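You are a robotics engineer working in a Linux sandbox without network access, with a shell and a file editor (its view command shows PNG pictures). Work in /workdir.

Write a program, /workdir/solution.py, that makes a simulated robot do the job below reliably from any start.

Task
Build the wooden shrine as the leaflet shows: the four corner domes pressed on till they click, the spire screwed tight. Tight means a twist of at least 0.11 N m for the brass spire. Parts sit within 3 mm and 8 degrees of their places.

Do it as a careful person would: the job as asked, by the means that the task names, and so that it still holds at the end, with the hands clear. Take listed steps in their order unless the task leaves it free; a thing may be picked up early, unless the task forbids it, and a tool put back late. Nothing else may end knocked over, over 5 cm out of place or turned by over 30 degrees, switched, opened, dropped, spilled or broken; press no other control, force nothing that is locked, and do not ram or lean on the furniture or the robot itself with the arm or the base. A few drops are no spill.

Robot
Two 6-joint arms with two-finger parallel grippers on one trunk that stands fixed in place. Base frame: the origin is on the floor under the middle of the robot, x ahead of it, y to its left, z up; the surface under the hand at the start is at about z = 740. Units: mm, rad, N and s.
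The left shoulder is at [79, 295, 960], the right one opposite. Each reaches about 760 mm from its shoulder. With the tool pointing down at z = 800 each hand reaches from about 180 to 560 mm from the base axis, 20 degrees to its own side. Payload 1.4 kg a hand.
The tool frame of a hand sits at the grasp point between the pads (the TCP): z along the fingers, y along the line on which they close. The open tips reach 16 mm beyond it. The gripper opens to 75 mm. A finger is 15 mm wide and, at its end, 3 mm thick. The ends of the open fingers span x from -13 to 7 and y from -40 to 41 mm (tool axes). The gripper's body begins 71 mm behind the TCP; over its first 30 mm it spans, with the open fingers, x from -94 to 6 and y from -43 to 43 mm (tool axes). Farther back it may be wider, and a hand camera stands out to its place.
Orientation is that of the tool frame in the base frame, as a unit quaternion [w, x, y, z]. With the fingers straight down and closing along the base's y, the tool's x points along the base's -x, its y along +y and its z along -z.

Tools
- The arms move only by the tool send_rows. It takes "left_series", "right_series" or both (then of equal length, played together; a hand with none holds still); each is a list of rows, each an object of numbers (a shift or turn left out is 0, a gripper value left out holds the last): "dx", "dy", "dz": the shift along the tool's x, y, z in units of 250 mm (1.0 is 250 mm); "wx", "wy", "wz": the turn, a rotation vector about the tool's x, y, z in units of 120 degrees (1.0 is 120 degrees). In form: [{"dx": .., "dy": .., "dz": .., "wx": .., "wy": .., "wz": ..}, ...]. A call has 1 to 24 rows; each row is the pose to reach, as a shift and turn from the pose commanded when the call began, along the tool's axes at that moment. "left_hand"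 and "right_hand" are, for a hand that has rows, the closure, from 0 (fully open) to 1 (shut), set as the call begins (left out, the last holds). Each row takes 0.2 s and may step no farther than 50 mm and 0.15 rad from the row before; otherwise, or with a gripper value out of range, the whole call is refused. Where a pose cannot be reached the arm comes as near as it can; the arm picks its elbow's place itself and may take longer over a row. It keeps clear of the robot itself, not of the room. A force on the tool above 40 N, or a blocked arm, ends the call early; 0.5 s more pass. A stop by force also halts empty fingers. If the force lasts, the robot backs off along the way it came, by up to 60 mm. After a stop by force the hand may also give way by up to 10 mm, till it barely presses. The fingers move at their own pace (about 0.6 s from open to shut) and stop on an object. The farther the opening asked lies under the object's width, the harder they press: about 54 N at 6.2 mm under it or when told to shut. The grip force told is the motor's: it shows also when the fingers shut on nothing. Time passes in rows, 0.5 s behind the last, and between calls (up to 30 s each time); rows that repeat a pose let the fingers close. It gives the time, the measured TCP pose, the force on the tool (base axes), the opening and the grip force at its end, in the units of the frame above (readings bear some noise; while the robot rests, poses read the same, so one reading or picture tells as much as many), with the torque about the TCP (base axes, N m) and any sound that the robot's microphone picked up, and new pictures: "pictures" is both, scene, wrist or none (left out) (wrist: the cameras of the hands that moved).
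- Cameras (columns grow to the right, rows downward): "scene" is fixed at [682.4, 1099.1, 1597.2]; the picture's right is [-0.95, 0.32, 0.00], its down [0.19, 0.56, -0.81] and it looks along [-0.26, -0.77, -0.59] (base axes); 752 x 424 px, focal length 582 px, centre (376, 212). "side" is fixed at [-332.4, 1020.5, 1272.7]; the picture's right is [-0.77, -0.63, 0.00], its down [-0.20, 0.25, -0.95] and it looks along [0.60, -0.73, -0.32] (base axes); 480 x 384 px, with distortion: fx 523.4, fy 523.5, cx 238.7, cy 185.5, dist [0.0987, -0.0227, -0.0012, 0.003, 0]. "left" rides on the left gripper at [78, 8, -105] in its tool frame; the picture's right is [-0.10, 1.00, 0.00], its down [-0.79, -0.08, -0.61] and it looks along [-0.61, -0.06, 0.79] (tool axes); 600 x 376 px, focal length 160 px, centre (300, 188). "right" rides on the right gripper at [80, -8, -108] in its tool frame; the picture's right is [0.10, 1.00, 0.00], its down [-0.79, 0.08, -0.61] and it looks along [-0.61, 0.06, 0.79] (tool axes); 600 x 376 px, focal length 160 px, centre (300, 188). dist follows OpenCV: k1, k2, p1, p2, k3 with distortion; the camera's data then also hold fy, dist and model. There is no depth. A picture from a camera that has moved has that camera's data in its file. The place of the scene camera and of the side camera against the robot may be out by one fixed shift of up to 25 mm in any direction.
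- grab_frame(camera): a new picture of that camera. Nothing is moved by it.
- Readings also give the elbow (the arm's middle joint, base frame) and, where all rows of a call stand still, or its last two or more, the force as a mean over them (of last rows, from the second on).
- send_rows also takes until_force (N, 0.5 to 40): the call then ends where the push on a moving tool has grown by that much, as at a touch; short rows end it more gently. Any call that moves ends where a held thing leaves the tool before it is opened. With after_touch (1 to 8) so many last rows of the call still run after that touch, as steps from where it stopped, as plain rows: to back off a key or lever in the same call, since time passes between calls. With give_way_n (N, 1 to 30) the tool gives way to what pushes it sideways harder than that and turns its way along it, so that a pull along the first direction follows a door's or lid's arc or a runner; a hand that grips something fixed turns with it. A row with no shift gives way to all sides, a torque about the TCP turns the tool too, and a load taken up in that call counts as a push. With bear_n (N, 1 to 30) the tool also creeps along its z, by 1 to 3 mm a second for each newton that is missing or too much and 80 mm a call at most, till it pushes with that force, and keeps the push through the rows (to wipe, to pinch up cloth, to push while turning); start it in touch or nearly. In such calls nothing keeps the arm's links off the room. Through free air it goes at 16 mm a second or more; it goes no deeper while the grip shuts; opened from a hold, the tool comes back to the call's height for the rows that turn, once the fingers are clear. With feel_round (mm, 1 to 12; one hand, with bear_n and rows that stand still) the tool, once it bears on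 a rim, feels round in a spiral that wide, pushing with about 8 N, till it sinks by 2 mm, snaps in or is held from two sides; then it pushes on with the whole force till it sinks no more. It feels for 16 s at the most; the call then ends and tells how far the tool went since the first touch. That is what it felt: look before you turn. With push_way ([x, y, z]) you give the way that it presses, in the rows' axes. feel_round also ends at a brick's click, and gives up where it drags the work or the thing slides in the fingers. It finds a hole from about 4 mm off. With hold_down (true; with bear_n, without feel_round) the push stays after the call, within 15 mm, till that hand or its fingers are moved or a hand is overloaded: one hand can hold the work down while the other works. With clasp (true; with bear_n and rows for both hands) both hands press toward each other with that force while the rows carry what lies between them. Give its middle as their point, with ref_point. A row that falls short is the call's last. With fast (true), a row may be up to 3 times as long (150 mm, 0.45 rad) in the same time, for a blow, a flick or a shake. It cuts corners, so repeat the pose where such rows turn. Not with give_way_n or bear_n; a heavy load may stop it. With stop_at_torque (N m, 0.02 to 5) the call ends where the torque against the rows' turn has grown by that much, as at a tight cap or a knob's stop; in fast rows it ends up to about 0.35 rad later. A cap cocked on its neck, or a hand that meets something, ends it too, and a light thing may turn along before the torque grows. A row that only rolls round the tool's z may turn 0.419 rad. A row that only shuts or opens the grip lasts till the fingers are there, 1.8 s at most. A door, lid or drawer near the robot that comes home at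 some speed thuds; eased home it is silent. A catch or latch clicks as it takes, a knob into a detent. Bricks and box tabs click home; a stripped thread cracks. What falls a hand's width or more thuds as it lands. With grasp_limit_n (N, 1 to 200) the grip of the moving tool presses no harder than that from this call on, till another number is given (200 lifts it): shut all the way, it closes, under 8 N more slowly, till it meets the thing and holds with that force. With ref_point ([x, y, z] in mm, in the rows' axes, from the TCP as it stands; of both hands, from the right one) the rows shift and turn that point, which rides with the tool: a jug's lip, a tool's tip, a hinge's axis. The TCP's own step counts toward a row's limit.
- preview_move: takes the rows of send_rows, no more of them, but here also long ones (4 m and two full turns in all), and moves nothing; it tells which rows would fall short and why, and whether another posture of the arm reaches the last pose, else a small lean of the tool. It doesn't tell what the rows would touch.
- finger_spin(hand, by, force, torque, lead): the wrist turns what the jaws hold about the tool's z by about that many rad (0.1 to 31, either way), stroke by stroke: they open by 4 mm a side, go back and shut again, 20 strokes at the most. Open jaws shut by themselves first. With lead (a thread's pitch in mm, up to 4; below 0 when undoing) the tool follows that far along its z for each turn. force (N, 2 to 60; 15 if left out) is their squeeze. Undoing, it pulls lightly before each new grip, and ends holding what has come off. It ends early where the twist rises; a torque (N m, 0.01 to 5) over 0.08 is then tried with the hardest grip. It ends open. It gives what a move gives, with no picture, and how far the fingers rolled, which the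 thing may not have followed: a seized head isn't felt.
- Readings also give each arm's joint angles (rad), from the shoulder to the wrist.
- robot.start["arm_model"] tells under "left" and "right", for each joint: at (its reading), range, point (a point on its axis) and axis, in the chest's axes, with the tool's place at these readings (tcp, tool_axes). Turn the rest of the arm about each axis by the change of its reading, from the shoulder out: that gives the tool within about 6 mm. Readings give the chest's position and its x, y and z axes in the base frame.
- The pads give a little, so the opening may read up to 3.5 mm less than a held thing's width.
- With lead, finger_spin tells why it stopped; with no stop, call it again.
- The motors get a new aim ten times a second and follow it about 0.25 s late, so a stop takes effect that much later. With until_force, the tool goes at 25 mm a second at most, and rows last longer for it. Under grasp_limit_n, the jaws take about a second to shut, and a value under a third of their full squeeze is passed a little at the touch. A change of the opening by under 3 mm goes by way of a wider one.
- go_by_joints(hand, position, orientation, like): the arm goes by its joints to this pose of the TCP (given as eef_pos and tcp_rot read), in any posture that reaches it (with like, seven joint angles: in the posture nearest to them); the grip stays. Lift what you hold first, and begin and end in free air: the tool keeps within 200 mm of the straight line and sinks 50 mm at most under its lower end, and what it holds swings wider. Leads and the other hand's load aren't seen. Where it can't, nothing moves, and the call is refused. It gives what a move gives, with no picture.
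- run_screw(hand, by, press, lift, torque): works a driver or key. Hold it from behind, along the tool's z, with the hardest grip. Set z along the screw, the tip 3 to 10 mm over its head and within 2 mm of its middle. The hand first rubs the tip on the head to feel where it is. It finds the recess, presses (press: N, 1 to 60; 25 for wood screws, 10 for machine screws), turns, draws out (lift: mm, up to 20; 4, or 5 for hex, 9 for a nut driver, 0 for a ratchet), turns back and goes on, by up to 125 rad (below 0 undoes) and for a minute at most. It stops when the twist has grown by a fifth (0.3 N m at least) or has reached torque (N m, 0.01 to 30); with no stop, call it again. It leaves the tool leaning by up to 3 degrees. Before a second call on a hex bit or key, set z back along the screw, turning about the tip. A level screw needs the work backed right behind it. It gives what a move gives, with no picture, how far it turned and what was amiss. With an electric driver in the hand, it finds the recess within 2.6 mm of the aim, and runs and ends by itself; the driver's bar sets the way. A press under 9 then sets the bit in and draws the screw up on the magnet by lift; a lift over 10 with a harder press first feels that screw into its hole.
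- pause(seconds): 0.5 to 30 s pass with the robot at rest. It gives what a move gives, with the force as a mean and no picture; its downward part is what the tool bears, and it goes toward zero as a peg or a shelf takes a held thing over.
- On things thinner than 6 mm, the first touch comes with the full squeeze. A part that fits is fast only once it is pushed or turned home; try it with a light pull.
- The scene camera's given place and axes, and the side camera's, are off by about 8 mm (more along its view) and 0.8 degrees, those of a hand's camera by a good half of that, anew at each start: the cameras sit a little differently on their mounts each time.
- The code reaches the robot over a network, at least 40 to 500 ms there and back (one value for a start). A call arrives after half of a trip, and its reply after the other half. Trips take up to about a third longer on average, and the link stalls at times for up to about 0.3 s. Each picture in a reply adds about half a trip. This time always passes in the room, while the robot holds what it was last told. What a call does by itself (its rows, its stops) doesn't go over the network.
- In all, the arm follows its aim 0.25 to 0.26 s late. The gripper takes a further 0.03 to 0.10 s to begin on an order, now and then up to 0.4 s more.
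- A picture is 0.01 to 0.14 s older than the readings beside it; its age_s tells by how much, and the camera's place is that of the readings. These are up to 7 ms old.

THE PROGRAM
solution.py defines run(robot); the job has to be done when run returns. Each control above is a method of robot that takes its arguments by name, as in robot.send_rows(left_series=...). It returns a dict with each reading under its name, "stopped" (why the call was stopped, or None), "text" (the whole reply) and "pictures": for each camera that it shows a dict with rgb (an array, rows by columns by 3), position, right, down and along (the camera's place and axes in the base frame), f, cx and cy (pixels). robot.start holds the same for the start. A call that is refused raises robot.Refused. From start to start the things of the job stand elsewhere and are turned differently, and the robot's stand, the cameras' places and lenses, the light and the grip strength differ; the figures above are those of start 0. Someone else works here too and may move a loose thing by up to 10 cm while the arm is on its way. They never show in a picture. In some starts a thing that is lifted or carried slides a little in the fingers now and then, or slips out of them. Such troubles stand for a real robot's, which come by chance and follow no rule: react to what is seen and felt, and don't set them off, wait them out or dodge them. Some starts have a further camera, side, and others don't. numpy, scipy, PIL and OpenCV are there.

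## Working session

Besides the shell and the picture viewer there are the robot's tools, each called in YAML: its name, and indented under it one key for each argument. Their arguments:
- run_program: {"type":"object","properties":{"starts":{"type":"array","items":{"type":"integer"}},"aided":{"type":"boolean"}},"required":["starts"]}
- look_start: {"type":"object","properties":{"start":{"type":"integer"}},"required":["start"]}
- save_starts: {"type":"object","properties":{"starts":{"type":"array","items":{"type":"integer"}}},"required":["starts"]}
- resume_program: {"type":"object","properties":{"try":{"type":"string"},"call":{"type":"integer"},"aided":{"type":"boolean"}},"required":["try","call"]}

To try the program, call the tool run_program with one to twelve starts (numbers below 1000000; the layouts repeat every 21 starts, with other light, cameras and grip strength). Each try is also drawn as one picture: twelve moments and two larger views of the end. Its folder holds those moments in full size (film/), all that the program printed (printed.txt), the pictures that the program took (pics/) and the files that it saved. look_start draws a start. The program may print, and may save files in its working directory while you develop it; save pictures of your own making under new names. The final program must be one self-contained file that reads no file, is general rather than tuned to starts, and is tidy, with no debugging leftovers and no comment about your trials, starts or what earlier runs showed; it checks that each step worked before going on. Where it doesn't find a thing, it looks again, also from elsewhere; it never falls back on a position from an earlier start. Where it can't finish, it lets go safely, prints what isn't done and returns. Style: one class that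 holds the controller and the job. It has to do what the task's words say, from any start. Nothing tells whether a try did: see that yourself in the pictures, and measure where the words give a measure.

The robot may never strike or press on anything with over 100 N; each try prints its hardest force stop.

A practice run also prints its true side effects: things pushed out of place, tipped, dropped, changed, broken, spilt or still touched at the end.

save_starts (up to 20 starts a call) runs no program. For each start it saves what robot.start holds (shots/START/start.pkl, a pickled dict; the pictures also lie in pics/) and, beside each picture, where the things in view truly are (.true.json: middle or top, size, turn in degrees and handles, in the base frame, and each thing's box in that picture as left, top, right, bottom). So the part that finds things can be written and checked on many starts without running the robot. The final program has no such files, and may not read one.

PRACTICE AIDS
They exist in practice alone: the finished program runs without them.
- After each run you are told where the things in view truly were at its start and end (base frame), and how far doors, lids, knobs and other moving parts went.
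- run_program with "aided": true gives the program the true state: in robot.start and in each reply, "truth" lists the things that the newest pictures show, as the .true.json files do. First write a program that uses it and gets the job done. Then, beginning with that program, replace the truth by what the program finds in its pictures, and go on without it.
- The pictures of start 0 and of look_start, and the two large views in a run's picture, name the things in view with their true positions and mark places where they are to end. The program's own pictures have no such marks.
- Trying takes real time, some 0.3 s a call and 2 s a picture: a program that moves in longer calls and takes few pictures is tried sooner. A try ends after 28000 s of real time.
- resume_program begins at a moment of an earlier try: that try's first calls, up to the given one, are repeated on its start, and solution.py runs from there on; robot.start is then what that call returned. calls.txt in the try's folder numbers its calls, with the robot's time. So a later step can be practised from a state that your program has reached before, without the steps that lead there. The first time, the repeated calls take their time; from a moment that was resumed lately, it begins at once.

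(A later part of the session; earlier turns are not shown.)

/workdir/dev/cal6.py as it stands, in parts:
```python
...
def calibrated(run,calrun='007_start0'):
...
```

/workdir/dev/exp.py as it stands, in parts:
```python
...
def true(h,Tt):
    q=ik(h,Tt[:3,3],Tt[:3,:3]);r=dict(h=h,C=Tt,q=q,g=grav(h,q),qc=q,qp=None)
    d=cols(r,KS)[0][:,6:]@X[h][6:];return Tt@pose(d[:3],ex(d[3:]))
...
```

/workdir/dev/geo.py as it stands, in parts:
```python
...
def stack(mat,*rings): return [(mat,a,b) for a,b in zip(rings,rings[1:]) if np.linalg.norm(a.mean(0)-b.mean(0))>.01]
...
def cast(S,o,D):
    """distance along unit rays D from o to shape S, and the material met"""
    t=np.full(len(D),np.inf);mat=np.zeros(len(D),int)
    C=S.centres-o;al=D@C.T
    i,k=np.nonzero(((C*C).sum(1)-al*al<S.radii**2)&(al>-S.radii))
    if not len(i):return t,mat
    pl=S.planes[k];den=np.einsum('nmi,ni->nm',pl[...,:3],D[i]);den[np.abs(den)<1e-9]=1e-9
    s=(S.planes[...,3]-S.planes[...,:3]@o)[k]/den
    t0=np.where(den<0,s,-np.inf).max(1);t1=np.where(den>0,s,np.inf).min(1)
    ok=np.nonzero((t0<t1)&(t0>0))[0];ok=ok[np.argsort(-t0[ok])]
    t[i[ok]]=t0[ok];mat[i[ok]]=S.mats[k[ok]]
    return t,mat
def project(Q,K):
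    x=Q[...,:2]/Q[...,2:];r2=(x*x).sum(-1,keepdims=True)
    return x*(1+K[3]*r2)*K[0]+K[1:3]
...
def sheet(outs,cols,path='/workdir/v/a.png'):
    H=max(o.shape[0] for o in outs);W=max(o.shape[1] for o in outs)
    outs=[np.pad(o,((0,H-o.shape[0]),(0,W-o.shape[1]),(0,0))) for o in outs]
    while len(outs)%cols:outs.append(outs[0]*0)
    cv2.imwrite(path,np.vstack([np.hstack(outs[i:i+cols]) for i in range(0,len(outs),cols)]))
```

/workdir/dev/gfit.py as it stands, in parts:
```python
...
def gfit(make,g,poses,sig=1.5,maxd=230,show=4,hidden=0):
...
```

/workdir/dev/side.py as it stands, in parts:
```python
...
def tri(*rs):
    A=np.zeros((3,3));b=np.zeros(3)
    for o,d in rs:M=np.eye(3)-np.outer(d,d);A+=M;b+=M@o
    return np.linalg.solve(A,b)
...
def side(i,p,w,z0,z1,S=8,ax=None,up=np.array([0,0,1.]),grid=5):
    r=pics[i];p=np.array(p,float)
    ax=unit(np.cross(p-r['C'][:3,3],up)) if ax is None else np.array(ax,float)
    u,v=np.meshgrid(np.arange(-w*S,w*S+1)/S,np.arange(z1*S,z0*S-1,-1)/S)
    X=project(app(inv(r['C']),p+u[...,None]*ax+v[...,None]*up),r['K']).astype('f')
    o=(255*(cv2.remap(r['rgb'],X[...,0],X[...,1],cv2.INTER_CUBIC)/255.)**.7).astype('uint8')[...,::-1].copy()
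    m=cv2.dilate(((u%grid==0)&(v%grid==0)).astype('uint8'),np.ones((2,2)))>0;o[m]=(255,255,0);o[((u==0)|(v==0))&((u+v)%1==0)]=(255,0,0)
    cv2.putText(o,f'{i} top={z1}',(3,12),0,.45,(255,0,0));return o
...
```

View /workdir/v/a.png

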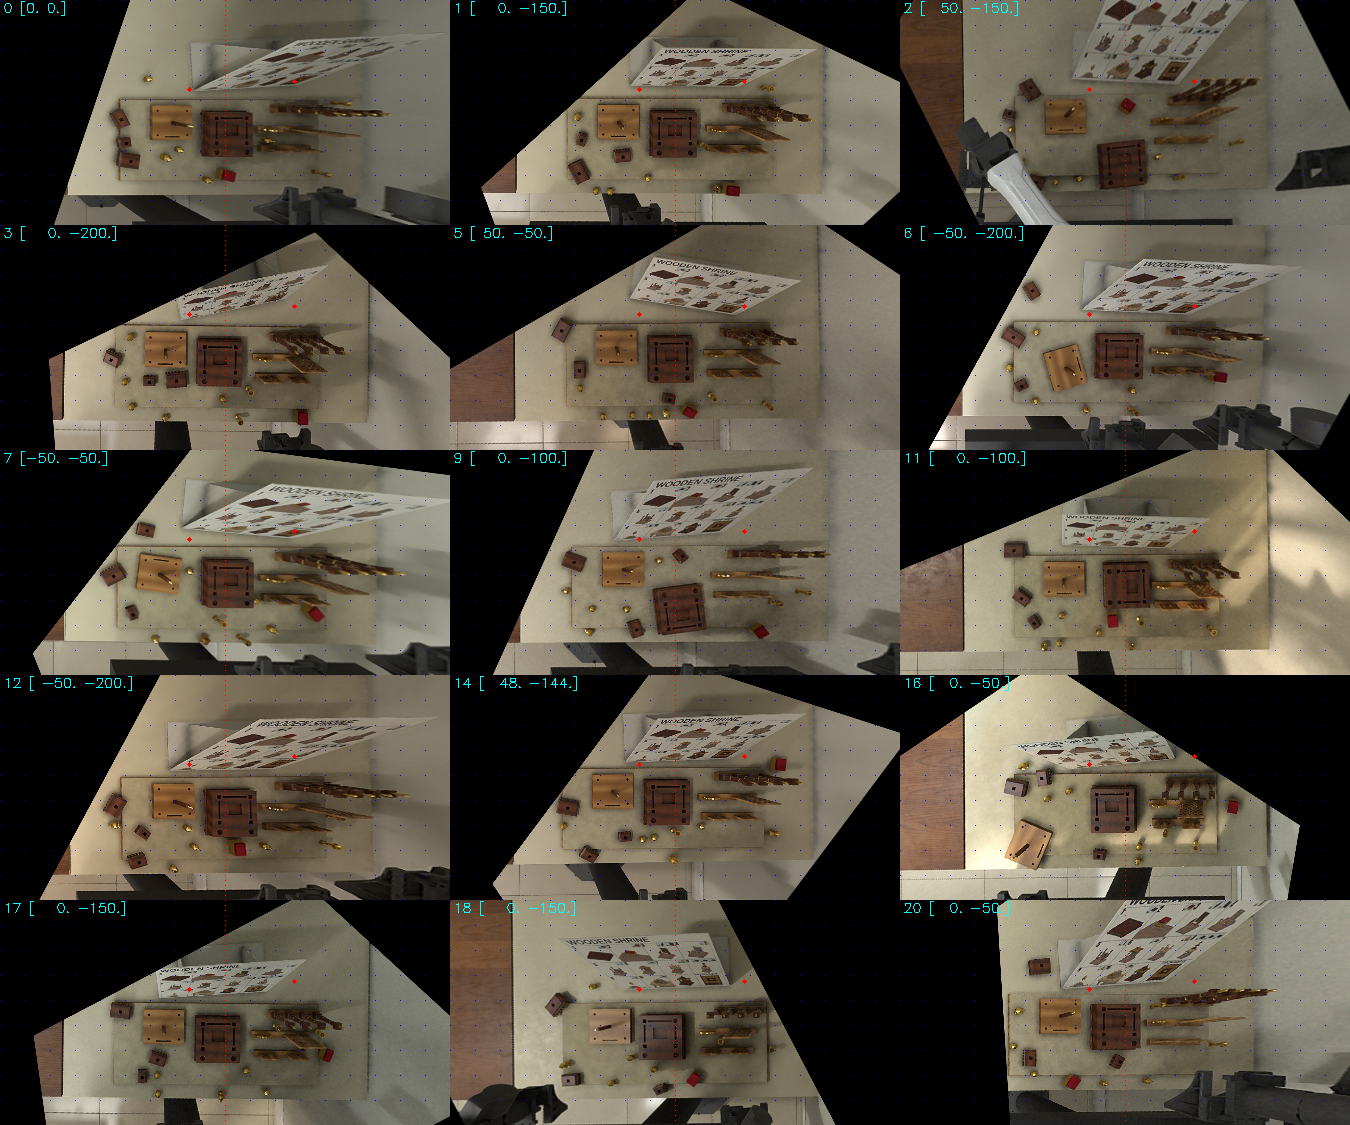

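```bash
mkdir -p /workdir/dev/src && cd /workdir/dev/src && cat > a_geometry.py <<'EOF'
"""Builds the wooden shrine with two soft arms and their hand cameras.

The outlines of the known parts are fitted to each picture. One Kalman filter keeps the poses of
the parts together with the errors of the arms, so every look also calibrates the robot. A planner
picks the hand, the grasp and any stops on the way for each part, and every step is checked.
Units are mm, rad and N. A part's origin is the middle of its foot, and its x points to the back.
"""
from itertools import product
from types import SimpleNamespace as Record

import cv2
import numpy as np
from scipy.spatial.transform import Rotation

X, Y, Z = np.eye(3)
DEG = np.pi / 180


# Rigid motions. Most of these also work on stacks.

def norm(v):
    return np.linalg.norm(v, axis=-1)


def unit(v):
    return v / np.maximum(norm(v), 1e-9)[..., None]


def ramp(value, zero, one):
    return np.clip((value - zero) / (one - zero), 0, 1)


def pose(shift=(0, 0, 0), spin=(0, 0, 0)):
    shift, spin = np.broadcast_arrays(np.asarray(shift, float), np.asarray(spin, float))
    matrix = np.zeros(shift.shape[:-1] + (4, 4))
    turn = Rotation.from_rotvec(spin.reshape(-1, 3).copy()).as_matrix()
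    matrix[..., :3, :3] = turn.reshape(shift.shape + (3,))
    matrix[..., :3, 3] = shift
    matrix[..., 3, 3] = 1
    return matrix


def about(axis, angle):
    return pose(spin=np.multiply.outer(angle, axis))


def twist(matrix):
    return np.r_[matrix[:3, 3], Rotation.from_matrix(matrix[:3, :3]).as_rotvec()]


def inverse(matrix):
    return np.linalg.inv(matrix)


def moved(matrix, points):
    """The points under each of the given poses."""
    points = np.asarray(points, float)
    flat = points.reshape(-1, 3) @ matrix[..., :3, :3].swapaxes(-1, -2) + matrix[..., None, :3, 3]
    return flat.reshape(matrix.shape[:-2] + points.shape)


def adjoint(matrix):
    """Carries a small motion (shift, spin) from a frame into that frame's parent."""
    result = np.zeros((6, 6))
    result[:3, :3] = result[3:, 3:] = matrix[:3, :3]
    result[:3, 3:] = np.cross(matrix[:3, 3], matrix[:3, :3].T).T
    return result


DOWN = about(Y, np.pi)


# Shapes: unions of convex slabs, each spanned between two rings of points.

GROUND, DARK, LIGHT, BRASS, RED, PAPER, HOLE, GRIPPER = range(8)


def rect(z, half_x, half_y, x=0, y=0):
    return np.array([[x + a * half_x, y + b * half_y, z] for a, b in ((1, 1), (-1, 1), (-1, -1), (1, -1))], float)


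def circle(z, radius, x=0, y=0):
    angle = np.arange(16) * np.pi / 8
    return np.c_[np.cos(angle), np.sin(angle), 0 * angle] * radius * 1.006 + [x, y, z]


def loft(material, *rings):
    return [(material, a, b) for a, b in zip(rings, rings[1:])]


def box(material, bottom, top, *outline):
    return loft(material, rect(bottom, *outline), rect(top, *outline))


def lathe(material, *profile):
    return loft(material, *[circle(z, radius) for z, radius in profile])


def corners(slabs):
    return np.array([np.r_[a, b] for _, a, b in slabs])


def side_normals(a, b):
    normals = unit(np.cross(np.roll(b, -1, 0) - a, b - np.roll(a, -1, 0)))
    middle = (a + b).mean(0) / 2
    up = unit(np.cross(a[1] - a[0], a[2] - a[1]))
    return normals * np.sign(((a - middle) * normals).sum(1))[:, None], up * np.sign(up @ (middle - a[0]))


def solid(slabs):
    """A shape that rays can be cast at."""
    planes = []
    for _, a, b in slabs:
        sides, up = side_normals(a, b)
        faces = np.r_[np.c_[sides, (sides * a).sum(1)], [np.r_[-up, -up @ a[0]], np.r_[up, up @ b[0]]]]
        planes.append(np.resize(faces, (18, 4)))
    hulls = [np.r_[a, b] for _, a, b in slabs]
    points = np.concatenate(hulls)
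    middle = (points.min(0) + points.max(0)) / 2
    return Record(planes=np.array(planes), hulls=hulls, materials=np.array([slab[0] for slab in slabs]),
                  centres=np.array([hull.mean(0) for hull in hulls]), points=points,
                  radii=np.array([norm(hull - hull.mean(0)).max() for hull in hulls]),
                  middle=middle, radius=norm(points - middle).max())


def shape(slabs, holes=(), spacing=2.5):
    """A solid with samples along all edges that can show as its outline or as the rim of a hole."""
    samples = []

    def edge(start, end, first, second, material):
        length = norm(end - start)
        count = max(1, round(length / spacing))
        if length > 0.8:
            for share in (np.arange(count) + 0.5) / count:
                samples.append([*(start + (end - start) * share), *((end - start) / count), *first, *second, material])

    for material, a, b in slabs:
        sides, up = side_normals(a, b)
        for i in range(len(a)):
            edge(a[i - 1], a[i], sides[i - 1], -up, material)
            edge(b[i - 1], b[i], sides[i - 1], up, material)
            edge(a[i], b[i], sides[i], sides[i - 1], material)
    for ring in holes:
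        for start, end in zip(ring, np.roll(ring, -1, 0)):
            edge(start, end, Z, unit(np.cross(end - start, Z)), HOLE)
    samples = np.array(samples)
    result = solid(slabs)
    result.edges = Record(point=samples[:, :3], run=samples[:, 3:6], first=samples[:, 6:9],
                          second=samples[:, 9:12], material=samples[:, 12].astype(int))
    return result


def cast(bodies, origin, rays):
    """Distance along unit rays to the nearest of some (solid, pose) pairs, and the material met."""
    distance, material = np.full(len(rays), np.inf), np.full(len(rays), GROUND)
    for body, place in bodies:
        start, ways = (origin - place[:3, 3]) @ place[:3, :3], rays @ place[:3, :3]
        offsets = body.centres - start
        ray, slab = np.nonzero((offsets ** 2).sum(1) - (ways @ offsets.T) ** 2 < body.radii ** 2)
        if len(ray):
            slope = np.einsum('nmi,ni->nm', body.planes[slab, :, :3], ways[ray])
            slope[np.abs(slope) < 1e-9] = 1e-9
            crossing = (body.planes[..., 3] - body.planes[..., :3] @ start)[slab] / slope
            enter = np.where(slope < 0, crossing, -np.inf).max(1)
            leave = np.where(slope > 0, crossing, np.inf).min(1)
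            hits = np.nonzero((enter > 0) & (enter < np.minimum(leave, distance[ray])))[0]
            hits = hits[np.argsort(-enter[hits])]
            distance[ray[hits]], material[ray[hits]] = enter[hits], body.materials[slab[hits]]
    return distance, material


def gaps(movers, blocks, limit):
    """For each set of moving blocks, its least distance to the fixed ones (by separating axes)."""
    result = np.full(len(movers), float(limit))
    low, high = movers.min(2)[:, :, None], movers.max(2)[:, :, None]
    near = ((low < blocks.max(1) + limit) & (high > blocks.min(1) - limit)).all(-1)
    case, mover, block = np.nonzero(near)
    first, second = np.triu_indices(12, 1)
    for start in range(0, len(case), 1000):
        chunk = slice(start, start + 1000)
        a, b = movers[case[chunk], mover[chunk]], blocks[block[chunk]]
        runs = np.concatenate([c[:, [1, 3, 4, 5, 6, 7]] - c[:, [0, 0, 0, 1, 2, 3]] for c in (a, b)], 1)
        axes = unit(np.cross(runs[:, first], runs[:, second]) + 1e-6).swapaxes(1, 2)
        a, b = a @ axes, b @ axes
        np.minimum.at(result, case[chunk], np.maximum(a.min(1) - b.max(1), b.min(1) - a.max(1)).max(1))
    return result


# The arm as built. Poses are taken from its shoulder, angles in the order of its six joints.

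LINKS = np.array([[0, 0, 0], [20, 0, 0], [0, 0, 264], [245, 0, 60], [0, 0, -74], [0, 0, 0]], float)
AXES = np.array([Z, Y, Y, Y, X, Z])
FLANGE = pose((-44, 0, -166.3)) @ DOWN
LIMITS = np.array([[-2.0, -1.0, -1.23, -3.106, -1.535, -2.059], [2.0, 2.059, 1.483, -0.035, 1.535, 2.059]])
LINK_WEIGHTS = np.array([0, 14.4, 9.6, 4.6, 3.9, 6.9])
LINK_MIDDLES = np.array([[0, 0, 0], [0, 0, 132], [122, 0, 30], [50, 0, -59], [0, 0, 0], [-10, 0, -65]], float)
PAD = np.array([1.0, 0, 10])
FOREARM = corners(box(GRIPPER, 25, 95, 125, 38, 155))
WRIST = corners(box(GRIPPER, -105, 30, 62, 36, 28))
PALM = (box(GRIPPER, -88, -58, 51, 46, -44) + box(GRIPPER, -200, -88, 33, 33, -44)
        + box(GRIPPER, -128, -108, 42, 8, 30) + box(GRIPPER, -136, -94, 21, 26, 84))


def fingers(opening):
    def ring(z, back, thickness, side):
        return rect(z, (7 - back) / 2, thickness / 2, (7 + back) / 2, side * (opening + thickness) / 2)

    return [slab for side in (1, -1) for slab in loft(
        GRIPPER, ring(16, -3, 3, side), ring(-30, -50, 17, side), ring(-38, -90, 20, side))
        + loft(GRIPPER, ring(-38, -90, 20, side), ring(-58, -90, 26, side))]


def link_frames(angles):
    frames = [np.eye(4)]
    for i in range(6):
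        frames.append(frames[-1] @ pose(LINKS[i], np.multiply.outer(angles[..., i], AXES[i])))
    return frames[1:] + [frames[-1] @ FLANGE]


def joint_angles(tool):
    """Inverse kinematics. A pose out of reach gives an elbow angle beyond its limit."""
    wrist = tool @ inverse(FLANGE)
    swing = np.arctan2(wrist[..., 1, 3], wrist[..., 0, 3])
    wrist = about(Z, -swing) @ wrist
    pitch = np.arctan2(wrist[..., 0, 2], wrist[..., 2, 2])
    out = wrist[..., 0, 3] - LINKS[1, 0] - LINKS[4, 2] * np.sin(pitch)
    up = wrist[..., 2, 3] - LINKS[4, 2] * np.cos(pitch)
    upper, fore = norm(LINKS[2:4])
    bend = np.arccos(np.clip((out ** 2 + up ** 2 - upper ** 2 - fore ** 2) / (2 * upper * fore), -1, 1))
    shoulder = np.arctan2(out, up) - np.arctan2(fore * np.sin(bend), upper + fore * np.cos(bend))
    elbow = bend - np.arctan2(LINKS[3, 0], LINKS[3, 2])
    return np.stack([swing, shoulder, elbow, pitch - shoulder - elbow, np.arcsin(np.clip(-wrist[..., 1, 2], -1, 1)),
                     np.arctan2(wrist[..., 1, 0], wrist[..., 1, 1])], -1)


def joint_room(angles):
    return np.minimum(angles - LIMITS[0], LIMITS[1] - angles).min(-1)


def gravity_torques(angles):
    frames = link_frames(angles)[:6]
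    middles = np.array([moved(frame, middle) for frame, middle in zip(frames, LINK_MIDDLES)])
    return np.array([frame[:3, :3] @ AXES[i] @ np.cross(Z, LINK_WEIGHTS[i:] @ (middles[i:] - frame[:3, 3]))
                     for i, frame in enumerate(frames)]) / 1000
EOF
cd .. && cat > hand.py <<'EOF'
import sys,pickle;sys.path.insert(0,'src')
from a_geometry import *
import cal6,geo,exp
pics=cal6.calibrated('010_start0')
pickle.dump(pics,open('pics2.pkl','wb'))
outs=[]
for i in (11,31,33,58,83,85):
    r=pics[i];o='left' if r['h']=='right' else 'right';rp=r['reply']
    Tt=exp.true(o,geo.pose(rp[o+'_eef_pos'],geo.q2R(rp[o+'_tcp_rot'])));B=pose([60,300*geo.SIDE[o],960]);F=link_frames(joint_angles(inverse(B)@Tt))
    own=exp.true(r['h'],r['Tt'])
    bl=np.r_[moved(Tt,corners(PALM+fingers(rp[o+'_opening']))),moved(B@F[2],FOREARM),moved(B@F[3],WRIST),moved(own,corners(fingers(r['opening'])+PALM[:2]))]
    sc=1.25;im=cv2.resize((255*(r['rgb']/255.)**.6).astype('uint8')[...,::-1],None,fx=sc,fy=sc)
    for b in bl:
        Q=moved(inverse(r['C']),b)
        if Q[:,2].min()<5:continue
        uv=((geo.project(Q,r['K'])+.5)*sc).astype('i')
        cv2.polylines(im,[cv2.convexHull(uv)],True,(0,255,0),1)
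    outs.append(im[::-1,::-1])
geo.sheet(outs,2)
EOF
python3 hand.py
```

```text
(no output)
```

View /workdir/v/a.png

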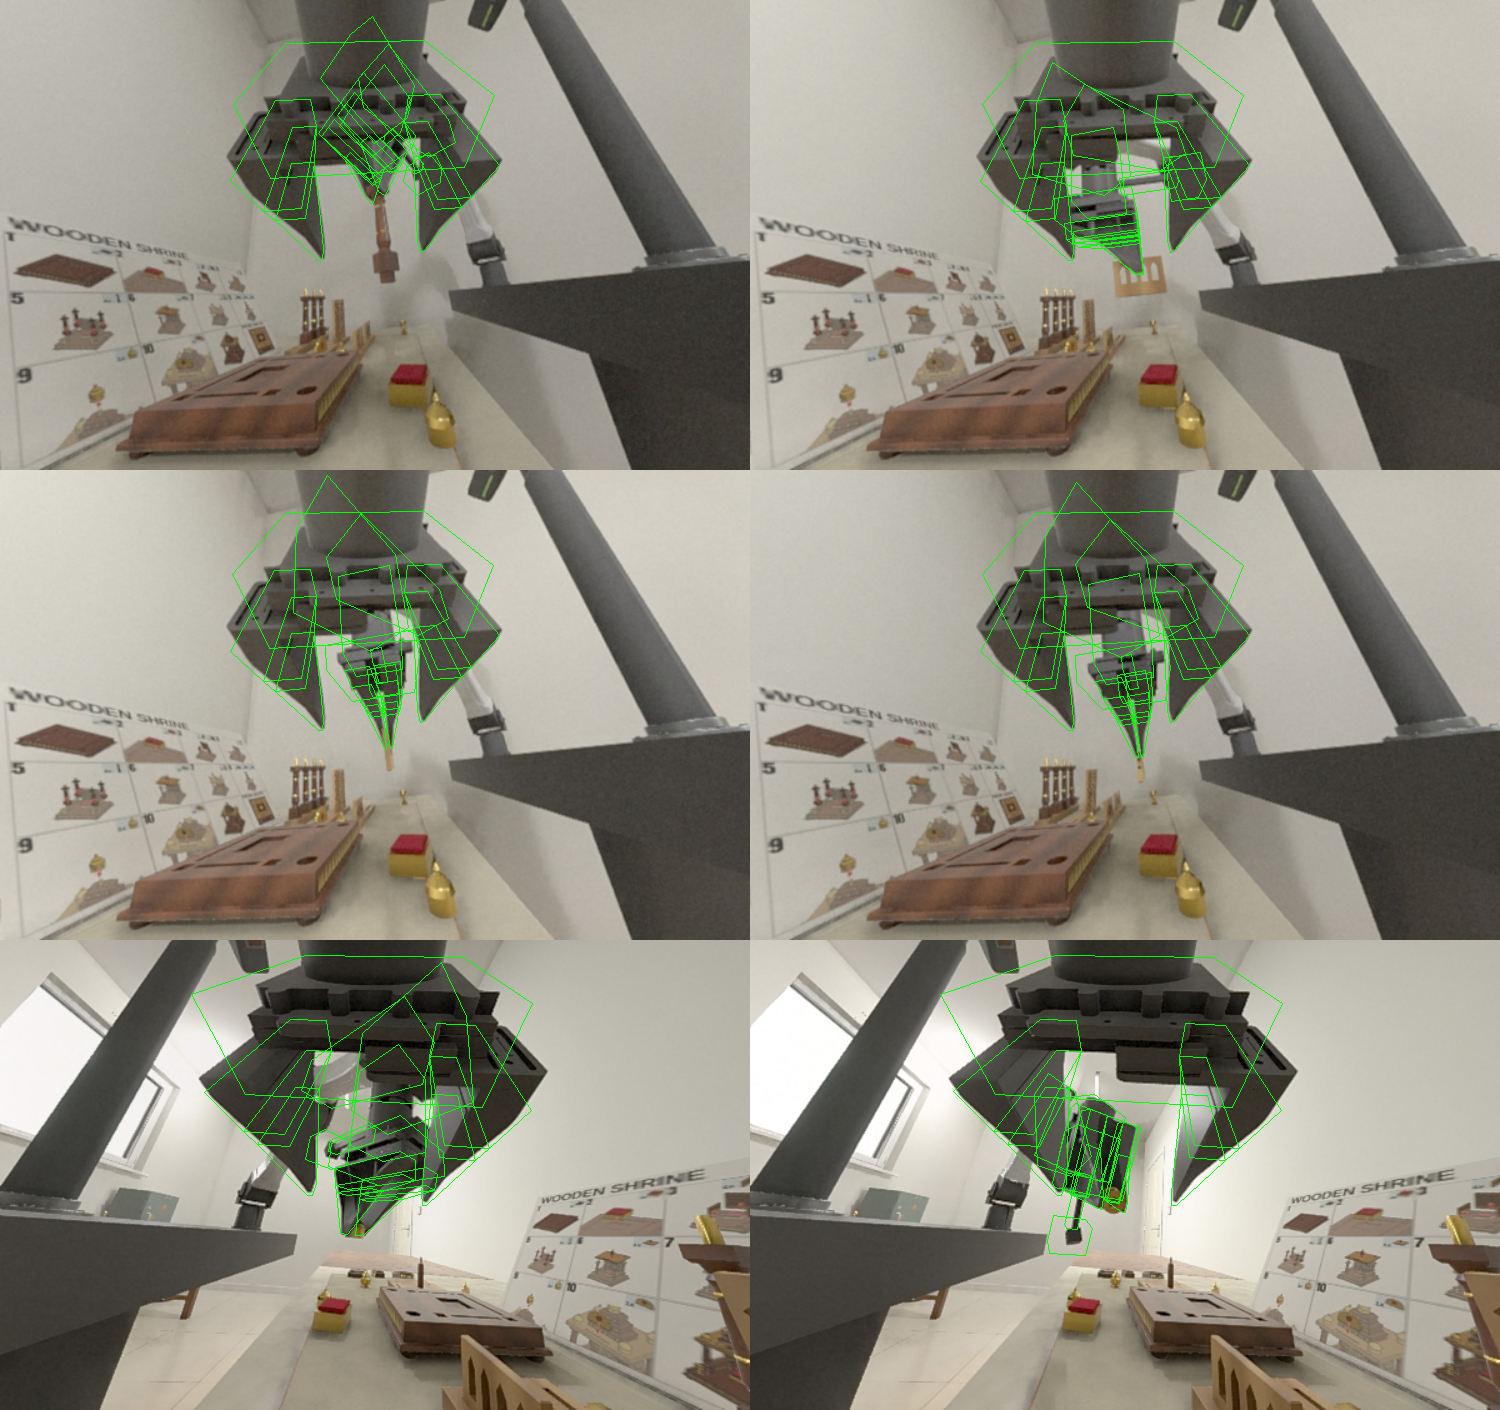

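```bash
cd /workdir/dev && cat > tmp.py <<'EOF'
from gfit import *
import side as sd
p2=pickle.load(open('pics2.pkl','rb'))
sd.pics.update({1000+k:v for k,v in p2.items()})
st=pickle.load(open('../shots/0/start.pkl','rb'));p=st['pictures']['scene']
def sray(u,v):return np.array(p['position']),unit(np.c_[p['right'],p['down'],p['along']]@[(u-p['cx'])/p['f'],(v-p['cy'])/p['f'],1])
W=lambda i,x,y:ray(i,599.5-x/1.25,375.5-y/1.25)
print(tri(sray(572,262),W(1083,297,1234-940)),tri(sray(571,293),W(1083,294,1256-940)))
r=W(1011,450,291);print([r[0]+r[1]*(x-r[0][0])/r[1][0] for x in(110,130)])
o=[side(1011,[318,36,749],35,-3,32,5),side(1011,[395,40,749],90,-3,40,3,ax=[0,1,0])]
for k in p2:del sd.pics[1000+k]
def rack(x,y,hx,hy,z):
    return gfit(lambda g:shape(box(LIGHT,0,g['z'],g['a'],g['b'])),dict(a=hx,b=hy,z=z),[pose([x,y,749])],maxd=330,show=2)
o+=rack(420,-205,12.5,100,11)+rack(495,-205,12.5,111,11)+rack(575,-255,15,96,15)
# views of the bead side of L
T=pose([374,415,749],Rz(np.radians(-8)));c=app(T,np.array([-28.5,0,0]));n=-T[:3,0]
cand=[]
for i,r in pics.items():
    Q=app(inv(r['C']),c)
    if Q[2]>40 and abs(Q[0]/Q[2])<1.7 and -1.1<Q[1]/Q[2]<.2:cand.append((unit(r['C'][:3,3]-c)@n/Q[2],i))
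for s,i in sorted(cand)[-3:]:o.append(side(i,c,45,-3,25,5,ax=T[:3,1]))
sheet(o,3)
EOF
python3 tmp.py
```

```text
[125.7  471.91 884.49] [123.09 478.64 812.53]
[array([ 110.  , -639.51,  856.83]), array([ 130.  , -546.12,  856.97])]
15 a=13.0 b=99.9 z=12.5 [([420.2, -205.5], 0.0)]
11 a=12.8 b=111.9 z=12.7 [([495.1, -205.4], -0.0)]
10 a=15.9 b=95.6 z=16.4 [([575.0, -255.5], 0.1)]
```

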